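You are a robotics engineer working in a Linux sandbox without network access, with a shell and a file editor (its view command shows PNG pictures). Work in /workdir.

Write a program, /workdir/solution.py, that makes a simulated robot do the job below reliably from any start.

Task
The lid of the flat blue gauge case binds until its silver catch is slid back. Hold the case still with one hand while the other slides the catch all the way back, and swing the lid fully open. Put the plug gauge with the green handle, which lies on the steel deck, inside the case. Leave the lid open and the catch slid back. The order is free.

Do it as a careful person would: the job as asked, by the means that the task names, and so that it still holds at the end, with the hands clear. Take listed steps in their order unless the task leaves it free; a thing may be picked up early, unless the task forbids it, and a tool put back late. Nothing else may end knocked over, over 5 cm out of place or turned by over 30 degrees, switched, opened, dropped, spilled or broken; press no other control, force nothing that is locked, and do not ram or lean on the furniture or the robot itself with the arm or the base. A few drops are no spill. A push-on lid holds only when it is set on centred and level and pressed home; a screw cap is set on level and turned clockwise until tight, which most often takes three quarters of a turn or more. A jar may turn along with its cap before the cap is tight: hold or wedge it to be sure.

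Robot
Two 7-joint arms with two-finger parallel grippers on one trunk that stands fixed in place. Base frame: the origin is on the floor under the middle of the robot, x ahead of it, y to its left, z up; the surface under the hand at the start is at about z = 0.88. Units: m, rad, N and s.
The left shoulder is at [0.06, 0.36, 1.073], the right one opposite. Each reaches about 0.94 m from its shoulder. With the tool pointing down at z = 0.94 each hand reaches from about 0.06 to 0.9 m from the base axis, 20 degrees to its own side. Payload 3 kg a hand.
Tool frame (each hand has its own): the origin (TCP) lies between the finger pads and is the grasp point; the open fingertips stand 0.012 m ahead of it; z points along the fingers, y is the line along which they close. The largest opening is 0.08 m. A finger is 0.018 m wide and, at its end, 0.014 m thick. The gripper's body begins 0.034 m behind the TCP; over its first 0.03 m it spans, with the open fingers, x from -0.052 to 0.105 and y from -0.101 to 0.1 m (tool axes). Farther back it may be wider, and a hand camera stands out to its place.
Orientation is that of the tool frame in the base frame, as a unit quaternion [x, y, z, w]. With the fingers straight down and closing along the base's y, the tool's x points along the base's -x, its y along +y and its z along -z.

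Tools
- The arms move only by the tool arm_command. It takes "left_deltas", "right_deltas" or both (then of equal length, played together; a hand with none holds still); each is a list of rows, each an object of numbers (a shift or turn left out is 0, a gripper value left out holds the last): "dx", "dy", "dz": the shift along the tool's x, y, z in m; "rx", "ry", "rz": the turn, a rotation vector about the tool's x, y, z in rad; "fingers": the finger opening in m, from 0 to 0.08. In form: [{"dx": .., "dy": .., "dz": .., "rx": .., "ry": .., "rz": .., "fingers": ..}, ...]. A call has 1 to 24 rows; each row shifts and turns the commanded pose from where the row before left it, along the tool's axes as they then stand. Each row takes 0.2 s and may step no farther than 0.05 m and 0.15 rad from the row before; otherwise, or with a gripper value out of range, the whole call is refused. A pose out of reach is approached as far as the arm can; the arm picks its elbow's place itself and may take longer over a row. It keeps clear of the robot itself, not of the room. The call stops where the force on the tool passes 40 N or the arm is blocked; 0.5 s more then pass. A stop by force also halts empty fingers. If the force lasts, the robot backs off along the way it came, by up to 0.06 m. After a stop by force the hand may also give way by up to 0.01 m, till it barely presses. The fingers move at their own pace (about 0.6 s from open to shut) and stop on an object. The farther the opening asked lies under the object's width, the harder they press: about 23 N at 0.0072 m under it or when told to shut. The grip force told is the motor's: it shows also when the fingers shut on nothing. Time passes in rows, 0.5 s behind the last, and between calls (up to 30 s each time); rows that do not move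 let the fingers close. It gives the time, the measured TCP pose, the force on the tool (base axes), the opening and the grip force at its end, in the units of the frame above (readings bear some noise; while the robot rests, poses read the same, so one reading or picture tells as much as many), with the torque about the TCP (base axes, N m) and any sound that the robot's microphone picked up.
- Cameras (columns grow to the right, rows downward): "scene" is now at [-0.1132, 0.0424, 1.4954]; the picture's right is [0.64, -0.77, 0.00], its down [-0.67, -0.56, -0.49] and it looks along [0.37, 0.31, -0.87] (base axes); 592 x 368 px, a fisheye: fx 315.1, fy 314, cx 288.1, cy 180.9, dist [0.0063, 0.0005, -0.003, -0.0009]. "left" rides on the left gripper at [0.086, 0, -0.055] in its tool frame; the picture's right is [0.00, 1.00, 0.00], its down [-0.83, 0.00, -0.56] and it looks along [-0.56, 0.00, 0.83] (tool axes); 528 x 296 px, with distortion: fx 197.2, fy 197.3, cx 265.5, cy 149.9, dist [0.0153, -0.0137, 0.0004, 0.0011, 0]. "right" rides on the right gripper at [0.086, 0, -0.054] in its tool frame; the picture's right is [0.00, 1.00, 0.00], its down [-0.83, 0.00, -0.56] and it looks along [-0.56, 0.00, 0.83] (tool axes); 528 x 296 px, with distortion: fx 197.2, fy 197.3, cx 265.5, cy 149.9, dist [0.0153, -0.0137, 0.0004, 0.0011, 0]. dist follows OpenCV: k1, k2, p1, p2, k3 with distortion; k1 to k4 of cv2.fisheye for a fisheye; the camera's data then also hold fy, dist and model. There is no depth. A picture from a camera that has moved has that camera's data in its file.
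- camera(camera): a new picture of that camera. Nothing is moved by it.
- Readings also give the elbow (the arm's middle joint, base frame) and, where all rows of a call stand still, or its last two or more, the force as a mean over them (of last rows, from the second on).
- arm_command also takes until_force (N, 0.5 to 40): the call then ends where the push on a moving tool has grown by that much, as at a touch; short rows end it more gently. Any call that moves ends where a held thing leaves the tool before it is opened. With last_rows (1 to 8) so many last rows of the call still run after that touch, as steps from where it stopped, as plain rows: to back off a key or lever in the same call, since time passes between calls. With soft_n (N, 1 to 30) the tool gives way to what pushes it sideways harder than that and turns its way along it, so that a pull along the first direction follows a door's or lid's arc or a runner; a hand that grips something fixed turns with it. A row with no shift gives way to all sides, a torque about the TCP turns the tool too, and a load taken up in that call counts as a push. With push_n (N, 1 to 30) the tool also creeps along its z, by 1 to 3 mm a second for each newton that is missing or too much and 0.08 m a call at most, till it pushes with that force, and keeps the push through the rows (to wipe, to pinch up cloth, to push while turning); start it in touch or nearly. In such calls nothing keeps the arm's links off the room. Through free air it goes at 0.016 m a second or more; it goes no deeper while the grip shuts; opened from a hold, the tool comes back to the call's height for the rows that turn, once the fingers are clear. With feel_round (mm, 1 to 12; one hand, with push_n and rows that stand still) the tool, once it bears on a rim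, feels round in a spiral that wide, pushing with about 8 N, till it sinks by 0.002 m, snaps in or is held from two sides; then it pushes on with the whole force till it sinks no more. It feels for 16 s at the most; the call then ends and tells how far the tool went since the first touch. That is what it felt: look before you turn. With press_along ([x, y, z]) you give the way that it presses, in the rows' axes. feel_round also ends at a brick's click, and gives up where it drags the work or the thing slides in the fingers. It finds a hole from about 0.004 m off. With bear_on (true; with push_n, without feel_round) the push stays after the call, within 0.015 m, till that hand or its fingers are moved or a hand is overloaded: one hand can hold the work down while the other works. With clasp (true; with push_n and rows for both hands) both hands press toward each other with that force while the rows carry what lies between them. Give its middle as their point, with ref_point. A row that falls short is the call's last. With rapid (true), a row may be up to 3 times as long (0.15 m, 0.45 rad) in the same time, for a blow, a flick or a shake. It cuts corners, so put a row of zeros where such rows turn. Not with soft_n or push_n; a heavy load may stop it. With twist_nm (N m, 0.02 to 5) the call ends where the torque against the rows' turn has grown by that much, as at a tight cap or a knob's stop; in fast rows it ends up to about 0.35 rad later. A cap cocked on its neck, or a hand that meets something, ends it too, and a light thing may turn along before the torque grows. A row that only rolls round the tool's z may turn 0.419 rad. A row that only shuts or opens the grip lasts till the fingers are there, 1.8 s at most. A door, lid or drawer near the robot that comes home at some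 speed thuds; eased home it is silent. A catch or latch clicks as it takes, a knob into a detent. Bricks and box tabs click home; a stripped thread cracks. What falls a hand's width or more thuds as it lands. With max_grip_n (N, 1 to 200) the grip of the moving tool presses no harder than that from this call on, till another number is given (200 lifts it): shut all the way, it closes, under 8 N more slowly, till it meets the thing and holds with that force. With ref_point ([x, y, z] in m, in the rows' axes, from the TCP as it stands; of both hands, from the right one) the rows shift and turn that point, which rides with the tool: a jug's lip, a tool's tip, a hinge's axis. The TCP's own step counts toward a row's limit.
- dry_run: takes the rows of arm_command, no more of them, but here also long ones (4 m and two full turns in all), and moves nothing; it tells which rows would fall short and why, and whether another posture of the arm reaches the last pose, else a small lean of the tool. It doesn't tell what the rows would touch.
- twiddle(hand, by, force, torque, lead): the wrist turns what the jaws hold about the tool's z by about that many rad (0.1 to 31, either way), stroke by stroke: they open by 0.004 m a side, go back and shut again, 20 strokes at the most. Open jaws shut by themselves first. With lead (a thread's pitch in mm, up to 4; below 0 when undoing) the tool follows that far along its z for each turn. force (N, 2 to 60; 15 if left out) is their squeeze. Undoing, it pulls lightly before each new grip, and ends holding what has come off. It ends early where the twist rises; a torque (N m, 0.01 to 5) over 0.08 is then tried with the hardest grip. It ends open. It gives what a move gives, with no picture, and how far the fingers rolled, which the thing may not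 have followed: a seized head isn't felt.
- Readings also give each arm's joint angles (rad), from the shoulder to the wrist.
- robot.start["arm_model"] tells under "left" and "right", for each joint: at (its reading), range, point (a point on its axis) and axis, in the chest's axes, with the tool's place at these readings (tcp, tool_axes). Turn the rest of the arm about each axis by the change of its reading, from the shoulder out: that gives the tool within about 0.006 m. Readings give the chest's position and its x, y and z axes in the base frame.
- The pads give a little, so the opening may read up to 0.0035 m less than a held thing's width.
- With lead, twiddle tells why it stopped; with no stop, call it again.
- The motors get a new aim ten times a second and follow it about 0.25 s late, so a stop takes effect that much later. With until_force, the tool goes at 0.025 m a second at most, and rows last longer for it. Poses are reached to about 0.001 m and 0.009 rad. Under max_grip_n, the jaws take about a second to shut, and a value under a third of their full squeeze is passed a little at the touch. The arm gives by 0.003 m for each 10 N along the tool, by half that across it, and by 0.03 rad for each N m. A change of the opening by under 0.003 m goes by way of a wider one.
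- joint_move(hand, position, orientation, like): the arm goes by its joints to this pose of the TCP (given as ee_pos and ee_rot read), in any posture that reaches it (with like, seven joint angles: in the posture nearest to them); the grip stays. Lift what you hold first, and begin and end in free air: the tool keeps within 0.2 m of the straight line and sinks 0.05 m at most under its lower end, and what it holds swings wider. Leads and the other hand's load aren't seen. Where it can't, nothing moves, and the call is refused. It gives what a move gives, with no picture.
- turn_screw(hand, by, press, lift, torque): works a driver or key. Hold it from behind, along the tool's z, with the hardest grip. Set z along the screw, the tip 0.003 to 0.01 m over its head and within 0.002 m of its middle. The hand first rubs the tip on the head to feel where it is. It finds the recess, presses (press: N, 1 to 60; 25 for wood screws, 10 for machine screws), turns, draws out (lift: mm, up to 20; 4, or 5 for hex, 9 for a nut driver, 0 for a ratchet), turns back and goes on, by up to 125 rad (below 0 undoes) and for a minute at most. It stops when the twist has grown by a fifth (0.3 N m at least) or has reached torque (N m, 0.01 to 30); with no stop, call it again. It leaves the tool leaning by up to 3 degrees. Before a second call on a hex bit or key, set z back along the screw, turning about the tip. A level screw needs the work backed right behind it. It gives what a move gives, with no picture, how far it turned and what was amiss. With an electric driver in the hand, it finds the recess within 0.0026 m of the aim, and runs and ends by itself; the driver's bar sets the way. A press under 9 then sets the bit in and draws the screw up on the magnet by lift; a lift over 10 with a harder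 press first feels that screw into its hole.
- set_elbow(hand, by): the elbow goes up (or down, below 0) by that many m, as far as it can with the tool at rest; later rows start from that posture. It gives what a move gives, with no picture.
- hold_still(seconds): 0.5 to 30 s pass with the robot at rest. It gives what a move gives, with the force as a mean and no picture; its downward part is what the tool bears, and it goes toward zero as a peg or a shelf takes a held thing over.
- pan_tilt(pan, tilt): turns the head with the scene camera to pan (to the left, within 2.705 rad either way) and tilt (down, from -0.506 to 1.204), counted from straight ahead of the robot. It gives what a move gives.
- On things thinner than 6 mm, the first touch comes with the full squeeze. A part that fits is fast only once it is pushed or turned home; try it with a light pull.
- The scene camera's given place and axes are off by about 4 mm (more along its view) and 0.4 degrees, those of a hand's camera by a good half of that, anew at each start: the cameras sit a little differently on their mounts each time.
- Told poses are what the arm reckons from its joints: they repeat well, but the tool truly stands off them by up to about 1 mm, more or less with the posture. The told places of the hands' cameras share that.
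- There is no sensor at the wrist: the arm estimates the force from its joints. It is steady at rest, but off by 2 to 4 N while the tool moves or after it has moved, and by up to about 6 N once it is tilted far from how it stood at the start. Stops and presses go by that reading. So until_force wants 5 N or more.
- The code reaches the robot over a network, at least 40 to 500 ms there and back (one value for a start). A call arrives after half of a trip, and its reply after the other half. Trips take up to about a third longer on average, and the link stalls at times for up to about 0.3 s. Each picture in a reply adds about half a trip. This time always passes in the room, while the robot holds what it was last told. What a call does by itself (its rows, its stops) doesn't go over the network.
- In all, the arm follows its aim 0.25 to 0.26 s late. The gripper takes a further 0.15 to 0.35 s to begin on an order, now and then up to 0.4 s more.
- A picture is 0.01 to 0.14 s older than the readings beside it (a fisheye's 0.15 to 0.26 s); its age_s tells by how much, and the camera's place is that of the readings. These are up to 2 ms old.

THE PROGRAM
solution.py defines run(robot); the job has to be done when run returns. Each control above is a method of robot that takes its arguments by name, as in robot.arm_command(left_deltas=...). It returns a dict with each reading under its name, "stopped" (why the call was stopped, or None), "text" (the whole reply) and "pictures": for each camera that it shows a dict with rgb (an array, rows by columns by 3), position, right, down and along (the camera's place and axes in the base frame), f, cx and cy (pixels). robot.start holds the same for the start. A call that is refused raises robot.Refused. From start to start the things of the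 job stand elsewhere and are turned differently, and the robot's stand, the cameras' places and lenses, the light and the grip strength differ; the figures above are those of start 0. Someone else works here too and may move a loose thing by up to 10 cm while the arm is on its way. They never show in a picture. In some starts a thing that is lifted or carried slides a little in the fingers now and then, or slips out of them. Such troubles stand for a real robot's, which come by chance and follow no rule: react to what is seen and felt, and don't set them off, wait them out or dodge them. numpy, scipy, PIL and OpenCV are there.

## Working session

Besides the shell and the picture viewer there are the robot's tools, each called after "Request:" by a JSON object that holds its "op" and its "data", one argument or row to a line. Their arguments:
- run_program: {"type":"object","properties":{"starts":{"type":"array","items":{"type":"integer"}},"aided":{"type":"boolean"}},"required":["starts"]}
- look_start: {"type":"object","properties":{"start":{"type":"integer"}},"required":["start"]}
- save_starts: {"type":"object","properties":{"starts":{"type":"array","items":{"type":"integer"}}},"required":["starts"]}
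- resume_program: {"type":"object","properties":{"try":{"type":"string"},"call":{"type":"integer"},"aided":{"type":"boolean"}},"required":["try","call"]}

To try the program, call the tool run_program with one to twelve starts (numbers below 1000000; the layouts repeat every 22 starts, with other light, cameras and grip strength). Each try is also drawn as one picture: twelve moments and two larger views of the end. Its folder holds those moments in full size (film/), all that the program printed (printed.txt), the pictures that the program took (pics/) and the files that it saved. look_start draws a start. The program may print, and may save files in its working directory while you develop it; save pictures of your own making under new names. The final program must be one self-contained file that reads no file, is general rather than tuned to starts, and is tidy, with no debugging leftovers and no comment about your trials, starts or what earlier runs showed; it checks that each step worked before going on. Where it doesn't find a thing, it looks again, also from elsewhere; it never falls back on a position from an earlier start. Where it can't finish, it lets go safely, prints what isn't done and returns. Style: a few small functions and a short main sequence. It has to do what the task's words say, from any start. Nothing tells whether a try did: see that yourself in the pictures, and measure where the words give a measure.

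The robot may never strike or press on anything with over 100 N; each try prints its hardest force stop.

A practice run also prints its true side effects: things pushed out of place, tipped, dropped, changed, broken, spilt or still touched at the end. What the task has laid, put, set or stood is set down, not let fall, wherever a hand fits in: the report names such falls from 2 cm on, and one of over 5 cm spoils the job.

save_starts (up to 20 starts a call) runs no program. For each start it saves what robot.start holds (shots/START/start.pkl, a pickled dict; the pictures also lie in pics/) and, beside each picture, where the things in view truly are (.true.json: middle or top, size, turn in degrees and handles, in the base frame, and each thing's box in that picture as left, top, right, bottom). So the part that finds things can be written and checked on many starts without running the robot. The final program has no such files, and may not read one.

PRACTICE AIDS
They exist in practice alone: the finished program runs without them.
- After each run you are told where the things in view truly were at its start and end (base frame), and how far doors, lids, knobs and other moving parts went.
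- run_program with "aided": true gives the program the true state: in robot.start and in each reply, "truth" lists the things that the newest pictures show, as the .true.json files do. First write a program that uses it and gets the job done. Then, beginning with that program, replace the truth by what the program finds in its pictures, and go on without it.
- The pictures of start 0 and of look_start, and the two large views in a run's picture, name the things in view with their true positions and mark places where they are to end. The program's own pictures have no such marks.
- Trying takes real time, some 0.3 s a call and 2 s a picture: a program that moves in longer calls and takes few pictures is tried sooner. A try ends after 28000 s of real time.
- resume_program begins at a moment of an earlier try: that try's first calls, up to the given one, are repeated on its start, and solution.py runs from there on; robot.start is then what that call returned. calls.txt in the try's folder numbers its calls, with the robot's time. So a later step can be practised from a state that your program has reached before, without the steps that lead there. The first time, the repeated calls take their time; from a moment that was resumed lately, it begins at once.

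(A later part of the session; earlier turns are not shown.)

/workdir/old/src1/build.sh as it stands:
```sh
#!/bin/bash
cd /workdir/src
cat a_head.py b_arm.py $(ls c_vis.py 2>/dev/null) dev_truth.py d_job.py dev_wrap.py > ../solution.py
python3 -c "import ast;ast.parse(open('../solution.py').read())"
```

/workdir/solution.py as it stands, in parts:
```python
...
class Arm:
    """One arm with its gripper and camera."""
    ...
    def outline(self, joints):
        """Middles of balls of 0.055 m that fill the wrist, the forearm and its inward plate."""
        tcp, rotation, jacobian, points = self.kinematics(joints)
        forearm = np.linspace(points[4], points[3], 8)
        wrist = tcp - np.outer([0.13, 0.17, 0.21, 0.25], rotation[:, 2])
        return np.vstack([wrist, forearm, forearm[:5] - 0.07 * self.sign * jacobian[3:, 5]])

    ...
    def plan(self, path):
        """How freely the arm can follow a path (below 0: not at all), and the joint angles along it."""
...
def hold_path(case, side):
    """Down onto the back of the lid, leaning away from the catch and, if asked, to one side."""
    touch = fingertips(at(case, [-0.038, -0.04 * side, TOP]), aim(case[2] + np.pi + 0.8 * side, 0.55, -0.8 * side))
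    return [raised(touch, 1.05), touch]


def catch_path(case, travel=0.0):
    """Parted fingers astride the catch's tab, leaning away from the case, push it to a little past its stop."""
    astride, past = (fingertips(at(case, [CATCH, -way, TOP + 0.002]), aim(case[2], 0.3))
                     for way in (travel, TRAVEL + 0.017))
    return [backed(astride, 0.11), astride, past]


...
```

Request:
{"op": "run_program", "data": {
  "starts": [100,101,102,103,104,105,106,107,108,109,110,111]
}}

```text
start 100: the program ran to its end; ended at 200 s after 102 calls; force stops 0; side effects: none; picture: runs/027_start100/film.png
truly, at the start (base frame, m): blue gauge case middle [0.436, -0.38, 0.894], turned 135.0 degrees; gauge case catch middle [0.387, -0.331, 0.905], slid to 0.0 (shut 0.0, open 0.022); gauge case lid middle [0.435, -0.38, 0.913], turned to -0.0 degrees (shut 0.0, open 105.0); green plug gauge middle [0.39, -0.002, 0.887], turned -77.0 degrees
truly, at the end (base frame, m): blue gauge case middle [0.446, -0.389, 0.894], turned 134.0 degrees; gauge case catch middle [0.413, -0.324, 0.905], slid to 0.022 (shut 0.0, open 0.022); gauge case lid middle [0.506, -0.452, 0.971], turned to 104.9 degrees (shut 0.0, open 105.0); green plug gauge middle [0.483, -0.368, 0.89], turned 114.0 degrees; belt emergency stop middle [0.455, 0.69, 0.961], slid to 0.0 (shut 0.0, open 0.008); belt speed dial middle [0.545, 0.69, 0.946], turned to 0.0 degrees (shut -90.0, open 90.0); red plug gauge middle [0.427, -0.369, 0.89], turned 134.0 degrees; right lane switch middle [0.545, 0.785, 0.943], turned to 0.0 degrees (shut -45.0, open 45.0)
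truly, parts that move: gauge case catch slides from 0 (shut) to 22 (open) mm: 0 at the start, 0 to 22 on the way, 22 at the end; gauge case lid turns from 0 (shut) to 105 (open) degrees: -0 at the start, -0 to 104.9 on the way, 104.9 at the end; belt emergency stop slides from 0 (shut) to 8 (open) mm: 0 at the start, 0 to 0 on the way, 0 at the end; belt speed dial turns from -90 (shut) to 90 (open) degrees: 0 at the start, 0 to 0 on the way, 0 at the end; right lane switch turns from -45 (shut) to 45 (open) degrees: 0 at the start, 0 to 0 on the way, 0 at the end
stow_gauge: stopped in row 14 (right hand): the held thing left the tool; the commanded pose is now the measured one
stow_gauge: stopped in row 7 (right hand): the held thing left the tool; the commanded pose is now the measured one
Done.

start 101: the program ran to its end; ended at 122 s after 66 calls; force stops 0; side effects: none; picture: runs/027_start101/film.png
truly, at the start (base frame, m): blue gauge case middle [0.461, -0.099, 0.894], turned -2.0 degrees; gauge case catch middle [0.531, -0.101, 0.905], slid to 0.0 (shut 0.0, open 0.022); gauge case lid middle [0.462, -0.098, 0.913], turned to -0.0 degrees (shut 0.0, open 105.0); green plug gauge middle [0.528, 0.17, 0.887], turned 168.0 degrees; empty graphite tray middle [0.818, -0.22, 0.883], turned -180.0 degrees
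truly, at the end (base frame, m): blue gauge case middle [0.452, -0.1, 0.894], turned -2.0 degrees; gauge case catch middle [0.521, -0.124, 0.905], slid to 0.022 (shut 0.0, open 0.022); gauge case lid middle [0.366, -0.096, 0.971], turned to 105.0 degrees (shut 0.0, open 105.0); green plug gauge middle [0.444, -0.062, 0.89], turned 119.0 degrees; belt emergency stop middle [0.505, 0.64, 0.961], slid to 0.0 (shut 0.0, open 0.008); belt speed dial middle [0.595, 0.64, 0.946], turned to 0.0 degrees (shut -90.0, open 90.0); right lane switch middle [0.595, 0.735, 0.943], turned to 0.0 degrees (shut -45.0, open 45.0)
truly, parts that move: gauge case catch slides from 0 (shut) to 22 (open) mm: 0 at the start, 0 to 22 on the way, 22 at the end; gauge case lid turns from 0 (shut) to 105 (open) degrees: -0 at the start, -0 to 105 on the way, 105 at the end; belt emergency stop slides from 0 (shut) to 8 (open) mm: 0 at the start, 0 to 0 on the way, 0 at the end; belt speed dial turns from -90 (shut) to 90 (open) degrees: 0 at the start, 0 to 0 on the way, 0 at the end; right lane switch turns from -45 (shut) to 45 (open) degrees: 0 at the start, 0 to 0 on the way, 0 at the end
Done.

start 102: the program ran to its end; ended at 120 s after 67 calls; force stops 0; side effects: none; picture: runs/027_start102/film.png
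truly, at the start (base frame, m): blue gauge case middle [0.446, -0.189, 0.894], turned 84.0 degrees; gauge case catch middle [0.453, -0.12, 0.905], slid to 0.0 (shut 0.0, open 0.022); gauge case lid middle [0.445, -0.188, 0.913], turned to -0.0 degrees (shut 0.0, open 105.0); green plug gauge middle [0.472, 0.279, 0.887], turned -165.0 degrees
truly, at the end (base frame, m): blue gauge case middle [0.45, -0.196, 0.894], turned 82.0 degrees; gauge case catch middle [0.482, -0.13, 0.905], slid to 0.022 (shut 0.0, open 0.022); gauge case lid middle [0.437, -0.282, 0.971], turned to 105.0 degrees (shut 0.0, open 105.0); green plug gauge middle [0.402, -0.199, 0.89], turned -157.0 degrees; belt emergency stop middle [0.405, 0.64, 0.961], slid to 0.0 (shut 0.0, open 0.008); belt speed dial middle [0.495, 0.64, 0.946], turned to 0.0 degrees (shut -90.0, open 90.0); right lane switch middle [0.495, 0.735, 0.943], turned to 0.0 degrees (shut -45.0, open 45.0); left lane switch middle [0.495, 0.815, 0.943], turned to 0.0 degrees (shut -45.0, open 45.0)
truly, parts that move: gauge case catch slides from 0 (shut) to 22 (open) mm: 0 at the start, 0 to 22 on the way, 22 at the end; gauge case lid turns from 0 (shut) to 105 (open) degrees: -0 at the start, -0 to 105 on the way, 105 at the end; belt emergency stop slides from 0 (shut) to 8 (open) mm: 0 at the start, 0 to 0 on the way, 0 at the end; belt speed dial turns from -90 (shut) to 90 (open) degrees: 0 at the start, 0 to 0 on the way, 0 at the end; right lane switch turns from -45 (shut) to 45 (open) degrees: 0 at the start, 0 to 0 on the way, 0 at the end; left lane switch turns from -45 (shut) to 45 (open) degrees: 0 at the start, 0 to 0 on the way, 0 at the end
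Done.

start 103: the program ran to its end; ended at 244 s after 134 calls; force stops 0; side effects: none; picture: runs/027_start103/film.png
truly, at the start (base frame, m): blue gauge case middle [0.515, -0.317, 0.894], turned -154.0 degrees; gauge case catch middle [0.452, -0.348, 0.905], slid to 0.0 (shut 0.0, open 0.022); gauge case lid middle [0.514, -0.319, 0.913], turned to -0.0 degrees (shut 0.0, open 105.0); green plug gauge middle [0.5, 0.216, 0.887], turned -62.0 degrees
truly, at the end (base frame, m): blue gauge case middle [0.52, -0.311, 0.894], turned -158.0 degrees; gauge case catch middle [0.447, -0.316, 0.905], slid to 0.022 (shut 0.0, open 0.022); gauge case lid middle [0.601, -0.279, 0.971], turned to 105.0 degrees (shut 0.0, open 105.0); green plug gauge middle [0.513, -0.269, 0.89], turned 81.0 degrees; belt emergency stop middle [0.455, 0.64, 0.961], slid to 0.0 (shut 0.0, open 0.008); belt speed dial middle [0.545, 0.64, 0.946], turned to 0.0 degrees (shut -90.0, open 90.0); right lane switch middle [0.545, 0.735, 0.943], turned to 0.0 degrees (shut -45.0, open 45.0); red plug gauge middle [0.495, -0.322, 0.89], turned -158.0 degrees; left lane switch middle [0.545, 0.815, 0.943], turned to 0.0 degrees (shut -45.0, open 45.0)
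truly, parts that move: gauge case catch slides from 0 (shut) to 22 (open) mm: 0 at the start, 0 to 22 on the way, 22 at the end; gauge case lid turns from 0 (shut) to 105 (open) degrees: -0 at the start, -0 to 105 on the way, 105 at the end; belt emergency stop slides from 0 (shut) to 8 (open) mm: 0 at the start, 0 to 0 on the way, 0 at the end; belt speed dial turns from -90 (shut) to 90 (open) degrees: 0 at the start, 0 to 0 on the way, 0 at the end; right lane switch turns from -45 (shut) to 45 (open) degrees: 0 at the start, 0 to 0 on the way, 0 at the end; left lane switch turns from -45 (shut) to 45 (open) degrees: 0 at the start, 0 to 0 on the way, 0 at the end
stow_gauge: the gauge has moved
stow_gauge: stopped in row 14 (left hand): the held thing left the tool; the commanded pose is now the measured one
stow_gauge: stopped in row 12 (left hand): the held thing left the tool; the commanded pose is now the measured one
stow_gauge: stopped in row 7 (left hand): the held thing left the tool; the commanded pose is now the measured one
Done.

start 104: the program ran to its end; ended at 114 s after 66 calls; force stops 0; side effects: none; picture: runs/027_start104/film.png
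truly, at the start (base frame, m): blue gauge case middle [0.479, -0.051, 0.894], turned 23.0 degrees; gauge case catch middle [0.543, -0.023, 0.905], slid to 0.0 (shut 0.0, open 0.022); gauge case lid middle [0.48, -0.05, 0.913], turned to -0.0 degrees (shut 0.0, open 105.0); green plug gauge middle [0.537, 0.216, 0.887], turned 172.0 degrees; empty graphite tray middle [0.718, -0.12, 0.883], turned -180.0 degrees
truly, at the end (base frame, m): blue gauge case middle [0.473, -0.056, 0.894], turned 22.0 degrees; gauge case catch middle [0.546, -0.051, 0.905], slid to 0.022 (shut 0.0, open 0.022); gauge case lid middle [0.392, -0.087, 0.971], turned to 105.0 degrees (shut 0.0, open 105.0); green plug gauge middle [0.449, -0.023, 0.89], turned 142.0 degrees; belt emergency stop middle [0.405, 0.74, 0.961], slid to 0.0 (shut 0.0, open 0.008); belt speed dial middle [0.495, 0.74, 0.946], turned to 0.0 degrees (shut -90.0, open 90.0); right lane switch middle [0.495, 0.835, 0.943], turned to 0.0 degrees (shut -45.0, open 45.0)
truly, parts that move: gauge case catch slides from 0 (shut) to 22 (open) mm: 0 at the start, 0 to 22 on the way, 22 at the end; gauge case lid turns from 0 (shut) to 105 (open) degrees: -0 at the start, -0 to 105 on the way, 105 at the end; belt emergency stop slides from 0 (shut) to 8 (open) mm: 0 at the start, 0 to 0 on the way, 0 at the end; belt speed dial turns from -90 (shut) to 90 (open) degrees: 0 at the start, 0 to 0 on the way, 0 at the end; right lane switch turns from -45 (shut) to 45 (open) degrees: 0 at the start, 0 to 0 on the way, 0 at the end
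Done.

start 105: the program ran to its end; ended at 140 s after 66 calls; force stops 0; side effects: none; picture: runs/027_start105/film.png
truly, at the start (base frame, m): blue gauge case middle [0.455, -0.124, 0.894], turned -159.0 degrees; gauge case catch middle [0.39, -0.149, 0.905], slid to 0.0 (shut 0.0, open 0.022); gauge case lid middle [0.454, -0.125, 0.913], turned to -0.0 degrees (shut 0.0, open 105.0); green plug gauge middle [0.49, 0.192, 0.887], turned 44.0 degrees; empty graphite tray middle [0.768, -0.22, 0.883], turned -180.0 degrees
truly, at the end (base frame, m): blue gauge case middle [0.463, -0.12, 0.894], turned -159.0 degrees; gauge case catch middle [0.39, -0.124, 0.905], slid to 0.022 (shut 0.0, open 0.022); gauge case lid middle [0.544, -0.09, 0.971], turned to 105.0 degrees (shut 0.0, open 105.0); green plug gauge middle [0.457, -0.075, 0.89], turned 80.0 degrees; belt emergency stop middle [0.455, 0.64, 0.961], slid to 0.0 (shut 0.0, open 0.008); belt speed dial middle [0.545, 0.64, 0.946], turned to 0.0 degrees (shut -90.0, open 90.0); right lane switch middle [0.545, 0.735, 0.943], turned to 0.0 degrees (shut -45.0, open 45.0); left lane switch middle [0.545, 0.815, 0.943], turned to 0.0 degrees (shut -45.0, open 45.0)
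truly, parts that move: gauge case catch slides from 0 (shut) to 22 (open) mm: 0 at the start, 0 to 22 on the way, 22 at the end; gauge case lid turns from 0 (shut) to 105 (open) degrees: -0 at the start, -0 to 105 on the way, 105 at the end; belt emergency stop slides from 0 (shut) to 8 (open) mm: 0 at the start, 0 to 0 on the way, 0 at the end; belt speed dial turns from -90 (shut) to 90 (open) degrees: 0 at the start, 0 to 0 on the way, 0 at the end; right lane switch turns from -45 (shut) to 45 (open) degrees: 0 at the start, 0 to 0 on the way, 0 at the end; left lane switch turns from -45 (shut) to 45 (open) degrees: 0 at the start, 0 to 0 on the way, 0 at the end
Done.

start 106: the program ran to its end; ended at 112 s after 66 calls; force stops 0; side effects: none; picture: runs/027_start106/film.png
truly, at the start (base frame, m): blue gauge case middle [0.451, -0.104, 0.894], turned 83.0 degrees; gauge case catch middle [0.46, -0.035, 0.905], slid to 0.0 (shut 0.0, open 0.022); gauge case lid middle [0.45, -0.103, 0.913], turned to -0.0 degrees (shut 0.0, open 105.0); green plug gauge middle [0.49, 0.044, 0.887], turned 54.0 degrees; empty graphite tray middle [0.718, -0.17, 0.883], turned -180.0 degrees
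truly, at the end (base frame, m): blue gauge case middle [0.455, -0.112, 0.894], turned 81.0 degrees; gauge case catch middle [0.488, -0.047, 0.905], slid to 0.022 (shut 0.0, open 0.022); gauge case lid middle [0.44, -0.197, 0.971], turned to 105.0 degrees (shut 0.0, open 105.0); green plug gauge middle [0.415, -0.112, 0.89], turned -158.0 degrees; belt emergency stop middle [0.405, 0.69, 0.961], slid to 0.0 (shut 0.0, open 0.008); belt speed dial middle [0.495, 0.69, 0.946], turned to 0.0 degrees (shut -90.0, open 90.0); right lane switch middle [0.495, 0.785, 0.943], turned to 0.0 degrees (shut -45.0, open 45.0); left lane switch middle [0.495, 0.865, 0.943], turned to 0.0 degrees (shut -45.0, open 45.0)
truly, parts that move: gauge case catch slides from 0 (shut) to 22 (open) mm: 0 at the start, 0 to 22 on the way, 22 at the end; gauge case lid turns from 0 (shut) to 105 (open) degrees: -0 at the start, -0 to 105 on the way, 105 at the end; belt emergency stop slides from 0 (shut) to 8 (open) mm: 0 at the start, 0 to 0 on the way, 0 at the end; belt speed dial turns from -90 (shut) to 90 (open) degrees: 0 at the start, 0 to 0 on the way, 0 at the end; right lane switch turns from -45 (shut) to 45 (open) degrees: 0 at the start, 0 to 0 on the way, 0 at the end; left lane switch turns from -45 (shut) to 45 (open) degrees: 0 at the start, 0 to 0 on the way, 0 at the end
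Done.

start 107: the program ran to its end; ended at 128 s after 67 calls; force stops 0; side effects: none; picture: runs/027_start107/film.png
truly, at the start (base frame, m): blue gauge case middle [0.415, -0.223, 0.894], turned -4.0 degrees; gauge case catch middle [0.485, -0.229, 0.905], slid to 0.0 (shut 0.0, open 0.022); gauge case lid middle [0.416, -0.223, 0.913], turned to -0.0 degrees (shut 0.0, open 105.0); green plug gauge middle [0.417, 0.256, 0.887], turned 9.0 degrees; empty graphite tray middle [0.768, -0.22, 0.883], turned -180.0 degrees
truly, at the end (base frame, m): blue gauge case middle [0.403, -0.224, 0.894], turned -5.0 degrees; gauge case catch middle [0.471, -0.251, 0.905], slid to 0.022 (shut 0.0, open 0.022); gauge case lid middle [0.317, -0.216, 0.971], turned to 105.0 degrees (shut 0.0, open 105.0); green plug gauge middle [0.395, -0.182, 0.89], turned 116.0 degrees; belt emergency stop middle [0.455, 0.64, 0.961], slid to 0.0 (shut 0.0, open 0.008); belt speed dial middle [0.545, 0.64, 0.946], turned to 0.0 degrees (shut -90.0, open 90.0); right lane switch middle [0.545, 0.735, 0.943], turned to 0.0 degrees (shut -45.0, open 45.0); left lane switch middle [0.545, 0.815, 0.943], turned to 0.0 degrees (shut -45.0, open 45.0)
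truly, parts that move: gauge case catch slides from 0 (shut) to 22 (open) mm: 0 at the start, 0 to 22 on the way, 22 at the end; gauge case lid turns from 0 (shut) to 105 (open) degrees: -0 at the start, -0 to 105 on the way, 105 at the end; belt emergency stop slides from 0 (shut) to 8 (open) mm: 0 at the start, 0 to 0 on the way, 0 at the end; belt speed dial turns from -90 (shut) to 90 (open) degrees: 0 at the start, 0 to 0 on the way, 0 at the end; right lane switch turns from -45 (shut) to 45 (open) degrees: 0 at the start, 0 to 0 on the way, 0 at the end; left lane switch turns from -45 (shut) to 45 (open) degrees: 0 at the start, 0 to 0 on the way, 0 at the end
Done.

start 108: the program ran to its end; ended at 116 s after 66 calls; force stops 0; side effects: none; picture: runs/027_start108/film.png
truly, at the start (base frame, m): blue gauge case middle [0.444, -0.129, 0.894], turned 178.0 degrees; gauge case catch middle [0.374, -0.126, 0.905], slid to 0.0 (shut 0.0, open 0.022); gauge case lid middle [0.443, -0.13, 0.913], turned to -0.0 degrees (shut 0.0, open 105.0); green plug gauge middle [0.47, 0.136, 0.887], turned -138.0 degrees; pressed iron ring middle [0.91, 0.08, 0.888], turned -140.0 degrees; pressed iron ring middle [0.91, 0.03, 0.888], turned -80.0 degrees; pressed iron ring middle [0.95, 0.08, 0.888], turned -160.0 degrees; pressed iron ring middle [0.95, 0.03, 0.888], turned -100.0 degrees; part-filled graphite tray middle [0.95, 0.03, 0.883], turned -175.0 degrees; pressed iron ring middle [0.99, 0.08, 0.888], turned 180.0 degrees
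truly, at the end (base frame, m): blue gauge case middle [0.455, -0.129, 0.894], turned 177.0 degrees; gauge case catch middle [0.387, -0.104, 0.905], slid to 0.022 (shut 0.0, open 0.022); gauge case lid middle [0.542, -0.134, 0.971], turned to 105.0 degrees (shut 0.0, open 105.0); green plug gauge middle [0.466, -0.086, 0.89], turned -124.0 degrees; belt emergency stop middle [0.405, 0.64, 0.961], slid to 0.0 (shut 0.0, open 0.008); belt speed dial middle [0.495, 0.64, 0.946], turned to 0.0 degrees (shut -90.0, open 90.0); right lane switch middle [0.495, 0.735, 0.943], turned to 0.0 degrees (shut -45.0, open 45.0); left lane switch middle [0.495, 0.815, 0.943], turned to 0.0 degrees (shut -45.0, open 45.0)
truly, parts that move: gauge case catch slides from 0 (shut) to 22 (open) mm: 0 at the start, 0 to 22 on the way, 22 at the end; gauge case lid turns from 0 (shut) to 105 (open) degrees: -0 at the start, -0 to 105 on the way, 105 at the end; belt emergency stop slides from 0 (shut) to 8 (open) mm: 0 at the start, 0 to 0 on the way, 0 at the end; belt speed dial turns from -90 (shut) to 90 (open) degrees: 0 at the start, 0 to 0 on the way, 0 at the end; right lane switch turns from -45 (shut) to 45 (open) degrees: 0 at the start, 0 to 0 on the way, 0 at the end; left lane switch turns from -45 (shut) to 45 (open) degrees: 0 at the start, 0 to 0 on the way, 0 at the end
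Done.

start 109: the program ran to its end; ended at 120 s after 66 calls; force stops 0; side effects: none; picture: runs/027_start109/film.png
truly, at the start (base frame, m): blue gauge case middle [0.535, -0.328, 0.894], turned 82.0 degrees; gauge case catch middle [0.544, -0.259, 0.905], slid to 0.0 (shut 0.0, open 0.022); gauge case lid middle [0.534, -0.327, 0.913], turned to -0.0 degrees (shut 0.0, open 105.0); green plug gauge middle [0.478, 0.025, 0.887], turned -170.0 degrees; empty graphite tray middle [0.768, -0.17, 0.883], turned -180.0 degrees
truly, at the end (base frame, m): blue gauge case middle [0.536, -0.338, 0.894], turned 82.0 degrees; gauge case catch middle [0.568, -0.272, 0.905], slid to 0.022 (shut 0.0, open 0.022); gauge case lid middle [0.523, -0.423, 0.971], turned to 105.0 degrees (shut 0.0, open 105.0); green plug gauge middle [0.496, -0.337, 0.89], turned 22.0 degrees; belt emergency stop middle [0.455, 0.69, 0.961], slid to 0.0 (shut 0.0, open 0.008); belt speed dial middle [0.545, 0.69, 0.946], turned to 0.0 degrees (shut -90.0, open 90.0); right lane switch middle [0.545, 0.785, 0.943], turned to 0.0 degrees (shut -45.0, open 45.0)
truly, parts that move: gauge case catch slides from 0 (shut) to 22 (open) mm: 0 at the start, 0 to 22 on the way, 22 at the end; gauge case lid turns from 0 (shut) to 105 (open) degrees: -0 at the start, -0 to 105 on the way, 105 at the end; belt emergency stop slides from 0 (shut) to 8 (open) mm: 0 at the start, 0 to 0 on the way, 0 at the end; belt speed dial turns from -90 (shut) to 90 (open) degrees: 0 at the start, 0 to 0 on the way, 0 at the end; right lane switch turns from -45 (shut) to 45 (open) degrees: 0 at the start, 0 to 0 on the way, 0 at the end
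Done.

start 110: the program ran to its end; ended at 134 s after 67 calls; force stops 0; side effects: none; picture: runs/027_start110/film.png
truly, at the start (base frame, m): blue gauge case middle [0.465, 0.109, 0.894], turned -106.0 degrees; gauge case catch middle [0.446, 0.042, 0.905], slid to 0.0 (shut 0.0, open 0.022); gauge case lid middle [0.465, 0.107, 0.913], turned to -0.0 degrees (shut 0.0, open 105.0); green plug gauge middle [0.534, 0.398, 0.887], turned 35.0 degrees; empty graphite tray middle [0.768, -0.17, 0.883], turned -180.0 degrees; belt emergency stop middle [0.455, 0.69, 0.961], slid to 0.0 (shut 0.0, open 0.008)
truly, at the end (base frame, m): blue gauge case middle [0.466, 0.115, 0.894], turned -107.0 degrees; gauge case catch middle [0.425, 0.055, 0.905], slid to 0.022 (shut 0.0, open 0.022); gauge case lid middle [0.492, 0.198, 0.971], turned to 105.0 degrees (shut 0.0, open 105.0); green plug gauge middle [0.509, 0.11, 0.89], turned -166.0 degrees; belt emergency stop middle [0.455, 0.69, 0.961], slid to 0.0 (shut 0.0, open 0.008); belt speed dial middle [0.545, 0.69, 0.946], turned to 0.0 degrees (shut -90.0, open 90.0); right lane switch middle [0.545, 0.785, 0.943], turned to 0.0 degrees (shut -45.0, open 45.0)
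truly, parts that move: gauge case catch slides from 0 (shut) to 22 (open) mm: 0 at the start, 0 to 22 on the way, 22 at the end; gauge case lid turns from 0 (shut) to 105 (open) degrees: -0 at the start, -0 to 105 on the way, 105 at the end; belt emergency stop slides from 0 (shut) to 8 (open) mm: 0 at the start, 0 to 0 on the way, 0 at the end; belt speed dial turns from -90 (shut) to 90 (open) degrees: 0 at the start, 0 to 0 on the way, 0 at the end; right lane switch turns from -45 (shut) to 45 (open) degrees: 0 at the start, 0 to 0 on the way, 0 at the end
Done.

start 111: the program ran to its end; ended at 211 s after 142 calls; force stops 0; side effects: none; picture: runs/027_start111/film.png
truly, at the start (base frame, m): blue gauge case middle [0.522, -0.135, 0.894], turned 8.0 degrees; gauge case catch middle [0.591, -0.126, 0.905], slid to 0.0 (shut 0.0, open 0.022); gauge case lid middle [0.523, -0.134, 0.913], turned to -0.0 degrees (shut 0.0, open 105.0); green plug gauge middle [0.619, 0.474, 0.887], turned -171.0 degrees; empty graphite tray middle [0.768, -0.12, 0.883], turned -180.0 degrees; pressed iron ring middle [0.96, 0.18, 0.888], turned -140.0 degrees; pressed iron ring middle [0.96, 0.13, 0.888], turned -80.0 degrees; pressed iron ring middle [1.0, 0.18, 0.888], turned -160.0 degrees; part-filled graphite tray middle [1.0, 0.13, 0.883], turned -175.0 degrees
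truly, at the end (base frame, m): blue gauge case middle [0.522, -0.134, 0.894], turned 8.0 degrees; gauge case catch middle [0.591, -0.125, 0.905], slid to 0.0 (shut 0.0, open 0.022); gauge case lid middle [0.523, -0.133, 0.913], turned to -0.0 degrees (shut 0.0, open 105.0); green plug gauge middle [0.619, 0.474, 0.887], turned -171.0 degrees; belt emergency stop middle [0.455, 0.74, 0.961], slid to 0.0 (shut 0.0, open 0.008); belt speed dial middle [0.545, 0.74, 0.946], turned to 0.0 degrees (shut -90.0, open 90.0); right lane switch middle [0.545, 0.835, 0.943], turned to 0.0 degrees (shut -45.0, open 45.0)
truly, parts that move: gauge case catch slides from 0 (shut) to 22 (open) mm: 0 at the start, 0 to 0 on the way, 0 at the end; gauge case lid turns from 0 (shut) to 105 (open) degrees: -0 at the start, -0 to -0 on the way, -0 at the end; belt emergency stop slides from 0 (shut) to 8 (open) mm: 0 at the start, 0 to 0 on the way, 0 at the end; belt speed dial turns from -90 (shut) to 90 (open) degrees: 0 at the start, 0 to 0 on the way, 0 at the end; right lane switch turns from -45 (shut) to 45 (open) degrees: 0 at the start, 0 to 0 on the way, 0 at the end
slide_catch: the left arm cannot reach its work
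slide_catch: the left arm cannot reach its work
slide_catch: the left arm cannot reach its work
slide_catch: the left arm cannot reach its work
slide_catch: the left arm cannot reach its work
slide_catch: the left arm cannot reach its work
slide_catch: the left arm cannot reach its work
slide_catch: the left arm cannot reach its work
slide_catch: the left arm cannot reach its work
slide_catch: the left arm cannot reach its work
Not done: slide catch, free gauge, open lid, stow gauge.
```

View /workdir/runs/027_start111/film.png

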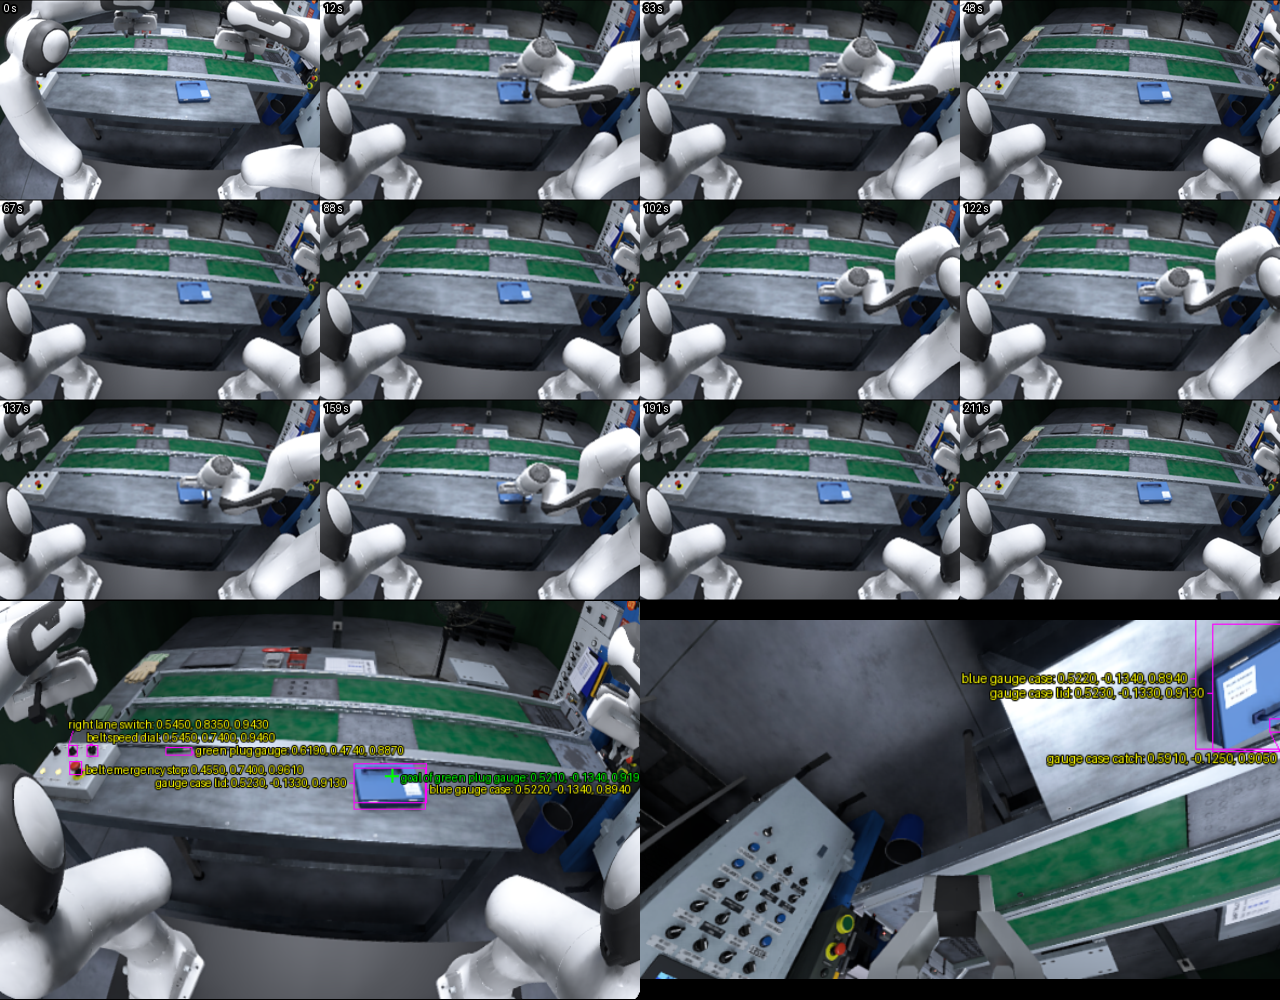

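```bash
cd /workdir; ls runs/027_start111 runs/027_start111/pics | head -80; head -40 runs/027_start111/calls.txt | cut -c1-330; ls src; cat src/build.sh
```

```text
runs/027_start111:
calls.txt
film
film.png
pics
printed.txt
solution.py

runs/027_start111/pics:
000_left.json
000_left.png
000_right.json
000_right.png
000_scene.json
000_scene.png
005_scene.json
005_scene.png
009_right.json
009_right.png
011_right.json
011_right.png
022_scene.json
022_scene.png
026_right.json
026_right.png
028_right.json
028_right.png
039_scene.json
039_scene.png
043_right.json
043_right.png
045_right.json
045_right.png
056_scene.json
056_scene.png
060_right.json
060_right.png
062_right.json
062_right.png
073_scene.json
073_scene.png
077_right.json
077_right.png
079_right.json
079_right.png
090_scene.json
090_scene.png
094_right.json
094_right.png
096_right.json
096_right.png
107_scene.json
107_scene.png
110_right.json
110_right.png
113_right.json
113_right.png
123_scene.json
123_scene.png
126_right.json
126_right.png
128_right.json
128_right.png
139_scene.json
139_scene.png
142_right.json
142_right.png
144_right.json
144_right.png
155_scene.json
155_scene.png
158_right.json
158_right.png
160_right.json
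160_right.png
1 2.2 s joint_move
2 4.3 s joint_move
3 5.5 s pan_tilt
4 5.7 s camera
5 8.5 s arm_command
6 11.8 s joint_move
7 12.0 s camera
8 13.3 s arm_command
9 13.5 s camera
10 14.6 s arm_command
11 16.3 s arm_command
12 18.2 s arm_command
13 19.8 s arm_command
14 21.1 s arm_command
15 22.4 s arm_command
16 25.7 s joint_move
17 26.9 s pan_tilt
18 27.0 s camera
19 30.0 s arm_command
20 33.3 s joint_move
21 33.5 s camera
22 34.8 s arm_command
23 34.9 s camera
24 36.0 s arm_command
25 37.9 s arm_command
26 39.7 s arm_command
27 40.8 s arm_command
28 42.1 s arm_command
29 43.3 s arm_command
30 46.7 s joint_move
31 47.9 s pan_tilt
32 48.0 s camera
33 50.5 s arm_command
34 53.8 s joint_move
35 53.9 s camera
36 55.4 s arm_command
37 55.6 s camera
38 56.6 s arm_command
39 58.5 s arm_command
40 60.3 s arm_command
a_head.py
b_arm.py
build.sh
c_vis.py
c_vis0.txt
d_job.py
dev_drop.py
dev_truth.py
dev_wrap.py
#!/bin/bash
cd /workdir/src
if [ "$1" = final ]; then cat a_head.py c_vis.py b_arm.py d_job.py | sed -e :a -e '/^\n*$/{$d;N;ba' -e '}' > ../solution.py
else cat a_head.py c_vis.py b_arm.py d_job.py dev_wrap.py $1 > ../solution.py; fi
python3 -c "import ast;ast.parse(open('../solution.py').read())"
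```

```bash
cd /workdir; ls; ls shots | head -50 | tr '\n' ' '; echo; for s in 1 23; do python - <<EOF
import json,glob
for f in sorted(glob.glob('shots/$s/**/*scene*.true.json',recursive=True)):
    d=json.load(open(f))
    print(f)
    print(str(d)[:900])
EOF
done; ls runs | grep -E "start(1|23|45)$"
```

```text
__pycache__
data.py
e1.py
e2.py
e3.py
e4.py
e5.py
ed.py
guard.py
guard2.py
kin.py
lib.py
mont.py
old
pics
place_opt.py
plan0.py
plan1.py
runs
sh.py
shots
solution.py
src
start0
t.py
tab.py
tc.py
tcal.py
te.py
te2.py
tl.py
tm.py
tp.py
tp2.py
tp_fit.py
tp_show.py
tr.py
tr2.py
tr3.py
tr4.py
tr5.py
tr6.py
tv1.py
tv10.py
tv11.py
tv12.py
tv2.py
tv3.py
tv4.py
tv5.py
tv6.py
tv7.py
tv8.py
tv9.py
vis.py
0 1 10 11 12 13 14 15 16 17 18 19 2 20 21 22 23 24 25 26 27 28 29 3 30 31 32 33 34 35 36 37 38 39 4 5 6 7 8 9 
shots/1/pics/000_scene.true.json
{'time_s': 0.0, 'things': [{'name': 'blue gauge case', 'centre': [0.522, -0.135, 0.894], 'size': [0.13, 0.164, 0.028], 'yaw': 8.0, 'tilt': 0, 'foot_top_z': [0.88, 0.908], 'box': [376, 189, 441, 236]}, {'name': 'gauge case catch', 'centre': [0.591, -0.126, 0.905], 'handles': [[0.591, -0.126, 0.923]], 'moves': 'slides', 'axis': [0.13, -0.99, 0.0], 'now': 0.0, 'shut_open': [0.0, 0.022]}, {'name': 'gauge case lid', 'centre': [0.523, -0.134, 0.913], 'handles': [[0.549, -0.119, 0.928]], 'moves': 'turns', 'axis': [0.13, -0.99, 0.0], 'pivot': [0.458, -0.144, 0.908], 'now': -0.0, 'shut_open': [0.0, 105.0], 'box': [379, 186, 442, 231]}, {'name': 'green plug gauge', 'centre': [0.619, 0.474, 0.887], 'size': [0.013, 0.08, 0.015], 'yaw': -171.0, 'tilt': 0, 'foot_top_z': [0.88, 0.895], 'box': [204, 148, 228, 154]}, {'name': 'empty graphite tray', 'centre': [0.768, -0.12, 0.883], 'size': [0.17, 0.245, 0
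shots/23/pics/000_scene.true.json
{'time_s': 0.0, 'things': [{'name': 'blue gauge case', 'centre': [0.522, -0.135, 0.894], 'size': [0.13, 0.164, 0.028], 'yaw': 8.0, 'tilt': 0, 'foot_top_z': [0.88, 0.908], 'box': [385, 281, 458, 336]}, {'name': 'gauge case catch', 'centre': [0.591, -0.126, 0.905], 'handles': [[0.591, -0.126, 0.923]], 'moves': 'slides', 'axis': [0.13, -0.99, 0.0], 'now': 0.0, 'shut_open': [0.0, 0.022]}, {'name': 'gauge case lid', 'centre': [0.523, -0.134, 0.913], 'handles': [[0.549, -0.119, 0.928]], 'moves': 'turns', 'axis': [0.13, -0.99, 0.0], 'pivot': [0.458, -0.144, 0.908], 'now': -0.0, 'shut_open': [0.0, 105.0], 'box': [387, 277, 459, 331]}, {'name': 'green plug gauge', 'centre': [0.619, 0.474, 0.887], 'size': [0.013, 0.08, 0.015], 'yaw': -171.0, 'tilt': 0, 'foot_top_z': [0.88, 0.895], 'box': [218, 242, 243, 249]}, {'name': 'empty graphite tray', 'centre': [0.768, -0.12, 0.883], 'size': [0.17, 0.245, 0
019_start1
023_start1
025_start23
026_start45
```

Request:
{"op": "save_starts", "data": {
  "starts": [111]
}}

```text
shots/111: start.pkl, pics/000_scene.true.json, pics/000_right.true.json, pics/000_left.true.json
```

```bash
cd /workdir; cat > tq.py <<'EOF'
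import pickle, numpy as np, sys, importlib.util
from itertools import *
spec=importlib.util.spec_from_file_location('S',sys.argv[1] if len(sys.argv)>1 else 'solution.py'); S=importlib.util.module_from_spec(spec); spec.loader.exec_module(S)
from scipy.spatial.distance import cdist
class R: pass
for s in (111,1,23):
    r=R(); r.start=pickle.load(open(f'shots/{s}/start.pkl','rb'))
    arms=[S.Arm(r,'left'),S.Arm(r,'right')]
    print(s, r.start['chest position'], r.start['chest axes'])
    for d in ([0,0,0],[0.005,-0.005,0],[-0.005,0.005,0],[-0.01,0.01,0]):
        case=np.array([0.522,-0.135,np.radians(8),0])+np.r_[d,0]
        out=[]
        for (holder,slider),side in product(permutations(arms),(0,1,-1)):
            he,h=holder.plan(S.hold_path(case,side)); se,sl=slider.plan(S.catch_path(case))
            room=None
            if min(he,se)>=0:
                room=cdist(holder.outline(h[-1]),np.vstack([slider.outline(q) for q in sl])).min()-0.11
            out.append(f"{holder.side[0]}{side:+d} he{he:.2f} se{se:.2f} room{'' if room is None else round(room,3)}")
        print(d,' | '.join(out))
EOF
python tq.py; cat runs/026_start45/log.txt | head -40 | cut -c1-220
```

```text
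111 [-0.0001, 0.0001, 1.0729] [[1.0, 0.0, 0.0], [0.0, 1.0, 0.0], [0.0, 0.0, 1.0]]
[0, 0, 0] l+0 he0.47 se0.50 room0.001 | l+1 he0.50 se0.50 room-0.014 | l-1 he0.16 se0.50 room0.038 | r+0 he0.14 se-1.00 room | r+1 he0.32 se-1.00 room | r-1 he0.50 se-1.00 room
[0.005, -0.005, 0] l+0 he0.47 se0.50 room0.0 | l+1 he0.50 se0.50 room-0.014 | l-1 he0.17 se0.50 room0.037 | r+0 he0.13 se-1.00 room | r+1 he0.33 se-1.00 room | r-1 he0.50 se-1.00 room
[-0.005, 0.005, 0] l+0 he0.47 se0.50 room0.001 | l+1 he0.50 se0.50 room-0.015 | l-1 he0.16 se0.50 room0.04 | r+0 he0.16 se0.25 room0.029 | r+1 he0.31 se0.25 room0.005 | r-1 he0.50 se0.25 room-0.071
[-0.01, 0.01, 0] l+0 he0.47 se0.50 room0.002 | l+1 he0.50 se0.50 room-0.016 | l-1 he0.16 se0.50 room0.042 | r+0 he0.17 se0.37 room0.031 | r+1 he0.30 se0.37 room0.005 | r-1 he0.50 se0.37 room-0.064
1 [0.0003, 0.0001, 1.073] [[1.0, -0.0004, 0.0], [0.0004, 1.0, 0.0], [0.0, 0.0, 1.0]]
[0, 0, 0] l+0 he0.47 se0.50 room0.001 | l+1 he0.50 se0.50 room-0.015 | l-1 he0.17 se0.50 room0.038 | r+0 he0.14 se-1.00 room | r+1 he0.32 se-1.00 room | r-1 he0.50 se-1.00 room
[0.005, -0.005, 0] l+0 he0.47 se0.50 room0.0 | l+1 he0.50 se0.50 room-0.014 | l-1 he0.17 se0.50 room0.037 | r+0 he0.13 se-1.00 room | r+1 he0.33 se-1.00 room | r-1 he0.50 se-1.00 room
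[-0.005, 0.005, 0] l+0 he0.47 se0.50 room0.002 | l+1 he0.50 se0.50 room-0.015 | l-1 he0.16 se0.50 room0.04 | r+0 he0.16 se0.26 room0.03 | r+1 he0.31 se0.26 room0.005 | r-1 he0.50 se0.26 room-0.07
[-0.01, 0.01, 0] l+0 he0.47 se0.50 room0.002 | l+1 he0.50 se0.50 room-0.016 | l-1 he0.16 se0.50 room0.042 | r+0 he0.17 se0.38 room0.031 | r+1 he0.30 se0.38 room0.005 | r-1 he0.50 se0.38 room-0.063
23 [-0.0001, -0.0, 1.0731] [[1.0, -0.0004, 0.0], [0.0004, 1.0, 0.0], [0.0, 0.0, 1.0]]
[0, 0, 0] l+0 he0.47 se0.50 room0.001 | l+1 he0.50 se0.50 room-0.015 | l-1 he0.16 se0.50 room0.038 | r+0 he0.14 se-1.00 room | r+1 he0.32 se-1.00 room | r-1 he0.50 se-1.00 room
[0.005, -0.005, 0] l+0 he0.47 se0.50 room0.0 | l+1 he0.50 se0.50 room-0.014 | l-1 he0.17 se0.50 room0.037 | r+0 he0.13 se-1.00 room | r+1 he0.33 se-1.00 room | r-1 he0.50 se-1.00 room
[-0.005, 0.005, 0] l+0 he0.47 se0.50 room0.002 | l+1 he0.50 se0.50 room-0.015 | l-1 he0.16 se0.50 room0.04 | r+0 he0.16 se0.26 room0.03 | r+1 he0.31 se0.26 room0.005 | r-1 he0.50 se0.26 room-0.071
[-0.01, 0.01, 0] l+0 he0.47 se0.50 room0.002 | l+1 he0.50 se0.50 room-0.016 | l-1 he0.16 se0.50 room0.042 | r+0 he0.17 se0.37 room0.031 | r+1 he0.30 se0.37 room0.005 | r-1 he0.50 se0.37 room-0.063
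1 2.7 joint l survey/clear_hands/park/begin [0.34, 0.5501, 1.2198] F [-1.2, -0.4, -0.6] w 0.0802 0.1 
2 4.6 joint r survey/clear_hands/park/begin [0.3387, -0.5506, 1.2201] F [0.1, 1.1, 0.1] w 0.0802 0.1 
3 5.8 pan_t r survey/views [0.3396, -0.5501, 1.2199] F [-0.4, 0.1, 0.4] w 0.0802 0.1 
4 PIC 0 scene survey/views case [0.522, -0.135, 0.894] 8.0 0 catch 0.0 lid -0.0 green [0.619, 0.474, 0.887] -81.0 0
#   find_rail 0.649 0.0s
#   find_panel 0.694 0.0s
#   find_case [0.5321, -0.1282, 7.3, 0.0] 0.6s
#   find_gauge [0.6302, 0.4907, -79.5] 0.1s
#   plan_catch ('left', -1) 0.2s
5 9.5 arm_c l slide_catch/hold_case/grip [0.3406, 0.55, 1.2199] F [-2.0, 0.5, 0.8] w 0.0 20.4 
6 12.0 joint l slide_catch/hold_case/begin [0.4839, -0.0894, 1.0504] F [0.7, 1.5, 1.4] w 0.0 20.2 
7 PIC 1 left slide_catch/hold_case case [0.522, -0.135, 0.894] 8.0 0 catch 0.0 lid -0.0 green [0.619, 0.474, 0.887] -81.0 0
#   fit_case ([0.5243, -0.1342, 7.8, 0.0], 0.94) 0.1s
8 13.3 arm_c l slide_catch/hold_case/move [0.4769, -0.096, 0.9801] F [-0.2, 0.9, 1.8] w 0.0 20.8 
9 PIC 2 left slide_catch/hold_case case [0.522, -0.135, 0.894] 8.0 0 catch 0.0 lid -0.0 green [0.619, 0.474, 0.887] -81.0 0
#   fit_case ([0.5244, -0.1348, 7.7, 0.0], 0.93) 0.1s
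10 14.4 arm_c l slide_catch/hold_case/move [0.4757, -0.0962, 0.9515] F [-1.1, 1.0, 2.3] w 0.0 20.4 
11 16.0 arm_c l slide_catch/hold_case/ease [0.4771, -0.0965, 0.9359] F [-0.7, 0.5, 2.2] w 0.0 20.6 
12 17.8 arm_c l slide_catch/hold_case [0.4768, -0.0969, 0.9317] F [-0.5, 3.7, 17.2] w 0.0 20.4 
13 19.4 arm_c r slide_catch/grip [0.3394, -0.5496, 1.2206] F [-1.6, 0.4, 0.1] w 0.0255 0.1 
14 23.9 joint r slide_catch/begin [0.6281, -0.1205, 1.0393] F [-1.0, 0.8, 1.7] w 0.0255 0.1 
15 PIC 3 right slide_catch case [0.522, -0.135, 0.894] 8.0 0 catch -0.0 lid -0.0 green [0.619, 0.474, 0.887] -81.0 0
#   fit_case ([0.5191, -0.1328, 7.9, 0.0], 0.92) 0.2s
#   find_catch 0.0 0.0s
16 25.4 arm_c r slide_catch/move [0.5961, -0.1217, 0.9534] F [-1.6, 0.1, 0.0] w 0.0255 0.0 
17 27.4 arm_c r slide_catch/ease [0.5917, -0.1235, 0.9336] F [-2.3, 0.4, 2.2] w 0.0255 0.0 
18 32.7 arm_c r slide_catch [0.5959, -0.1582, 0.9342] F [-2.4, 2.8, 0.8] w 0.0255 0.7 STOP stopped in row 21 (right hand): the force on the tool changed by as much as was asked; the
19 34.1 arm_c r slide_catch/grip [0.5966, -0.1582, 0.9338] F [-2.0, 2.2, 0.6] w 0.0395 0.1 
20 35.6 arm_c r slide_catch/move [0.623, -0.1192, 1.039] F [-3.1, 0.3, 1.1] w 0.0395 0.1 
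21 PIC 4 right slide_catch case [0.522, -0.136, 0.894] 7.0 0 catch 0.022 lid -0.0 green [0.619, 0.474, 0.887] -81.0 0
#   fit_case ([0.5192, -0.1337, 7.5, 0.0], 0.9) 0.1s
#   find_catch 0.0222 0.0s
22 37.2 arm_c l survey/clear_hands/withdraw [0.4358, -0.0646, 1.0075] F [1.1, 0.2, 0.3] w 0.0 19.7 
23 38.4 arm_c l survey/clear_hands/withdraw [0.4357, -0.0644, 1.1201] F [-0.7, 0.5, 0.4] w 0.0 19.6 
24 39.6 arm_c r survey/clear_hands/withdraw [0.623, -0.119, 1.1201] F [-2.3, 0.3, 1.2] w 0.0395 0.0 
25 42.1 joint l survey/clear_hands/park/begin [0.3398, 0.5502, 1.2204] F [-1.0, 0.4, 0.2] w 0.0 20.7 
26 46.6 joint r survey/clear_hands/park/begin [0.34, -0.5505, 1.2202] F [-0.7, 1.1, -0.6] w 0.0395 0.1 
27 47.7 pan_t r survey/views [0.3402, -0.5504, 1.2202] F [0.2, 1.1, -0.8] w 0.0395 0.0 
28 PIC 5 scene survey/views case [0.521, -0.135, 0.894] 7.0 0 catch 0.022 lid -0.0 green [0.619, 0.474, 0.887] -81.0 0
#   find_rail 0.649 0.0s
```

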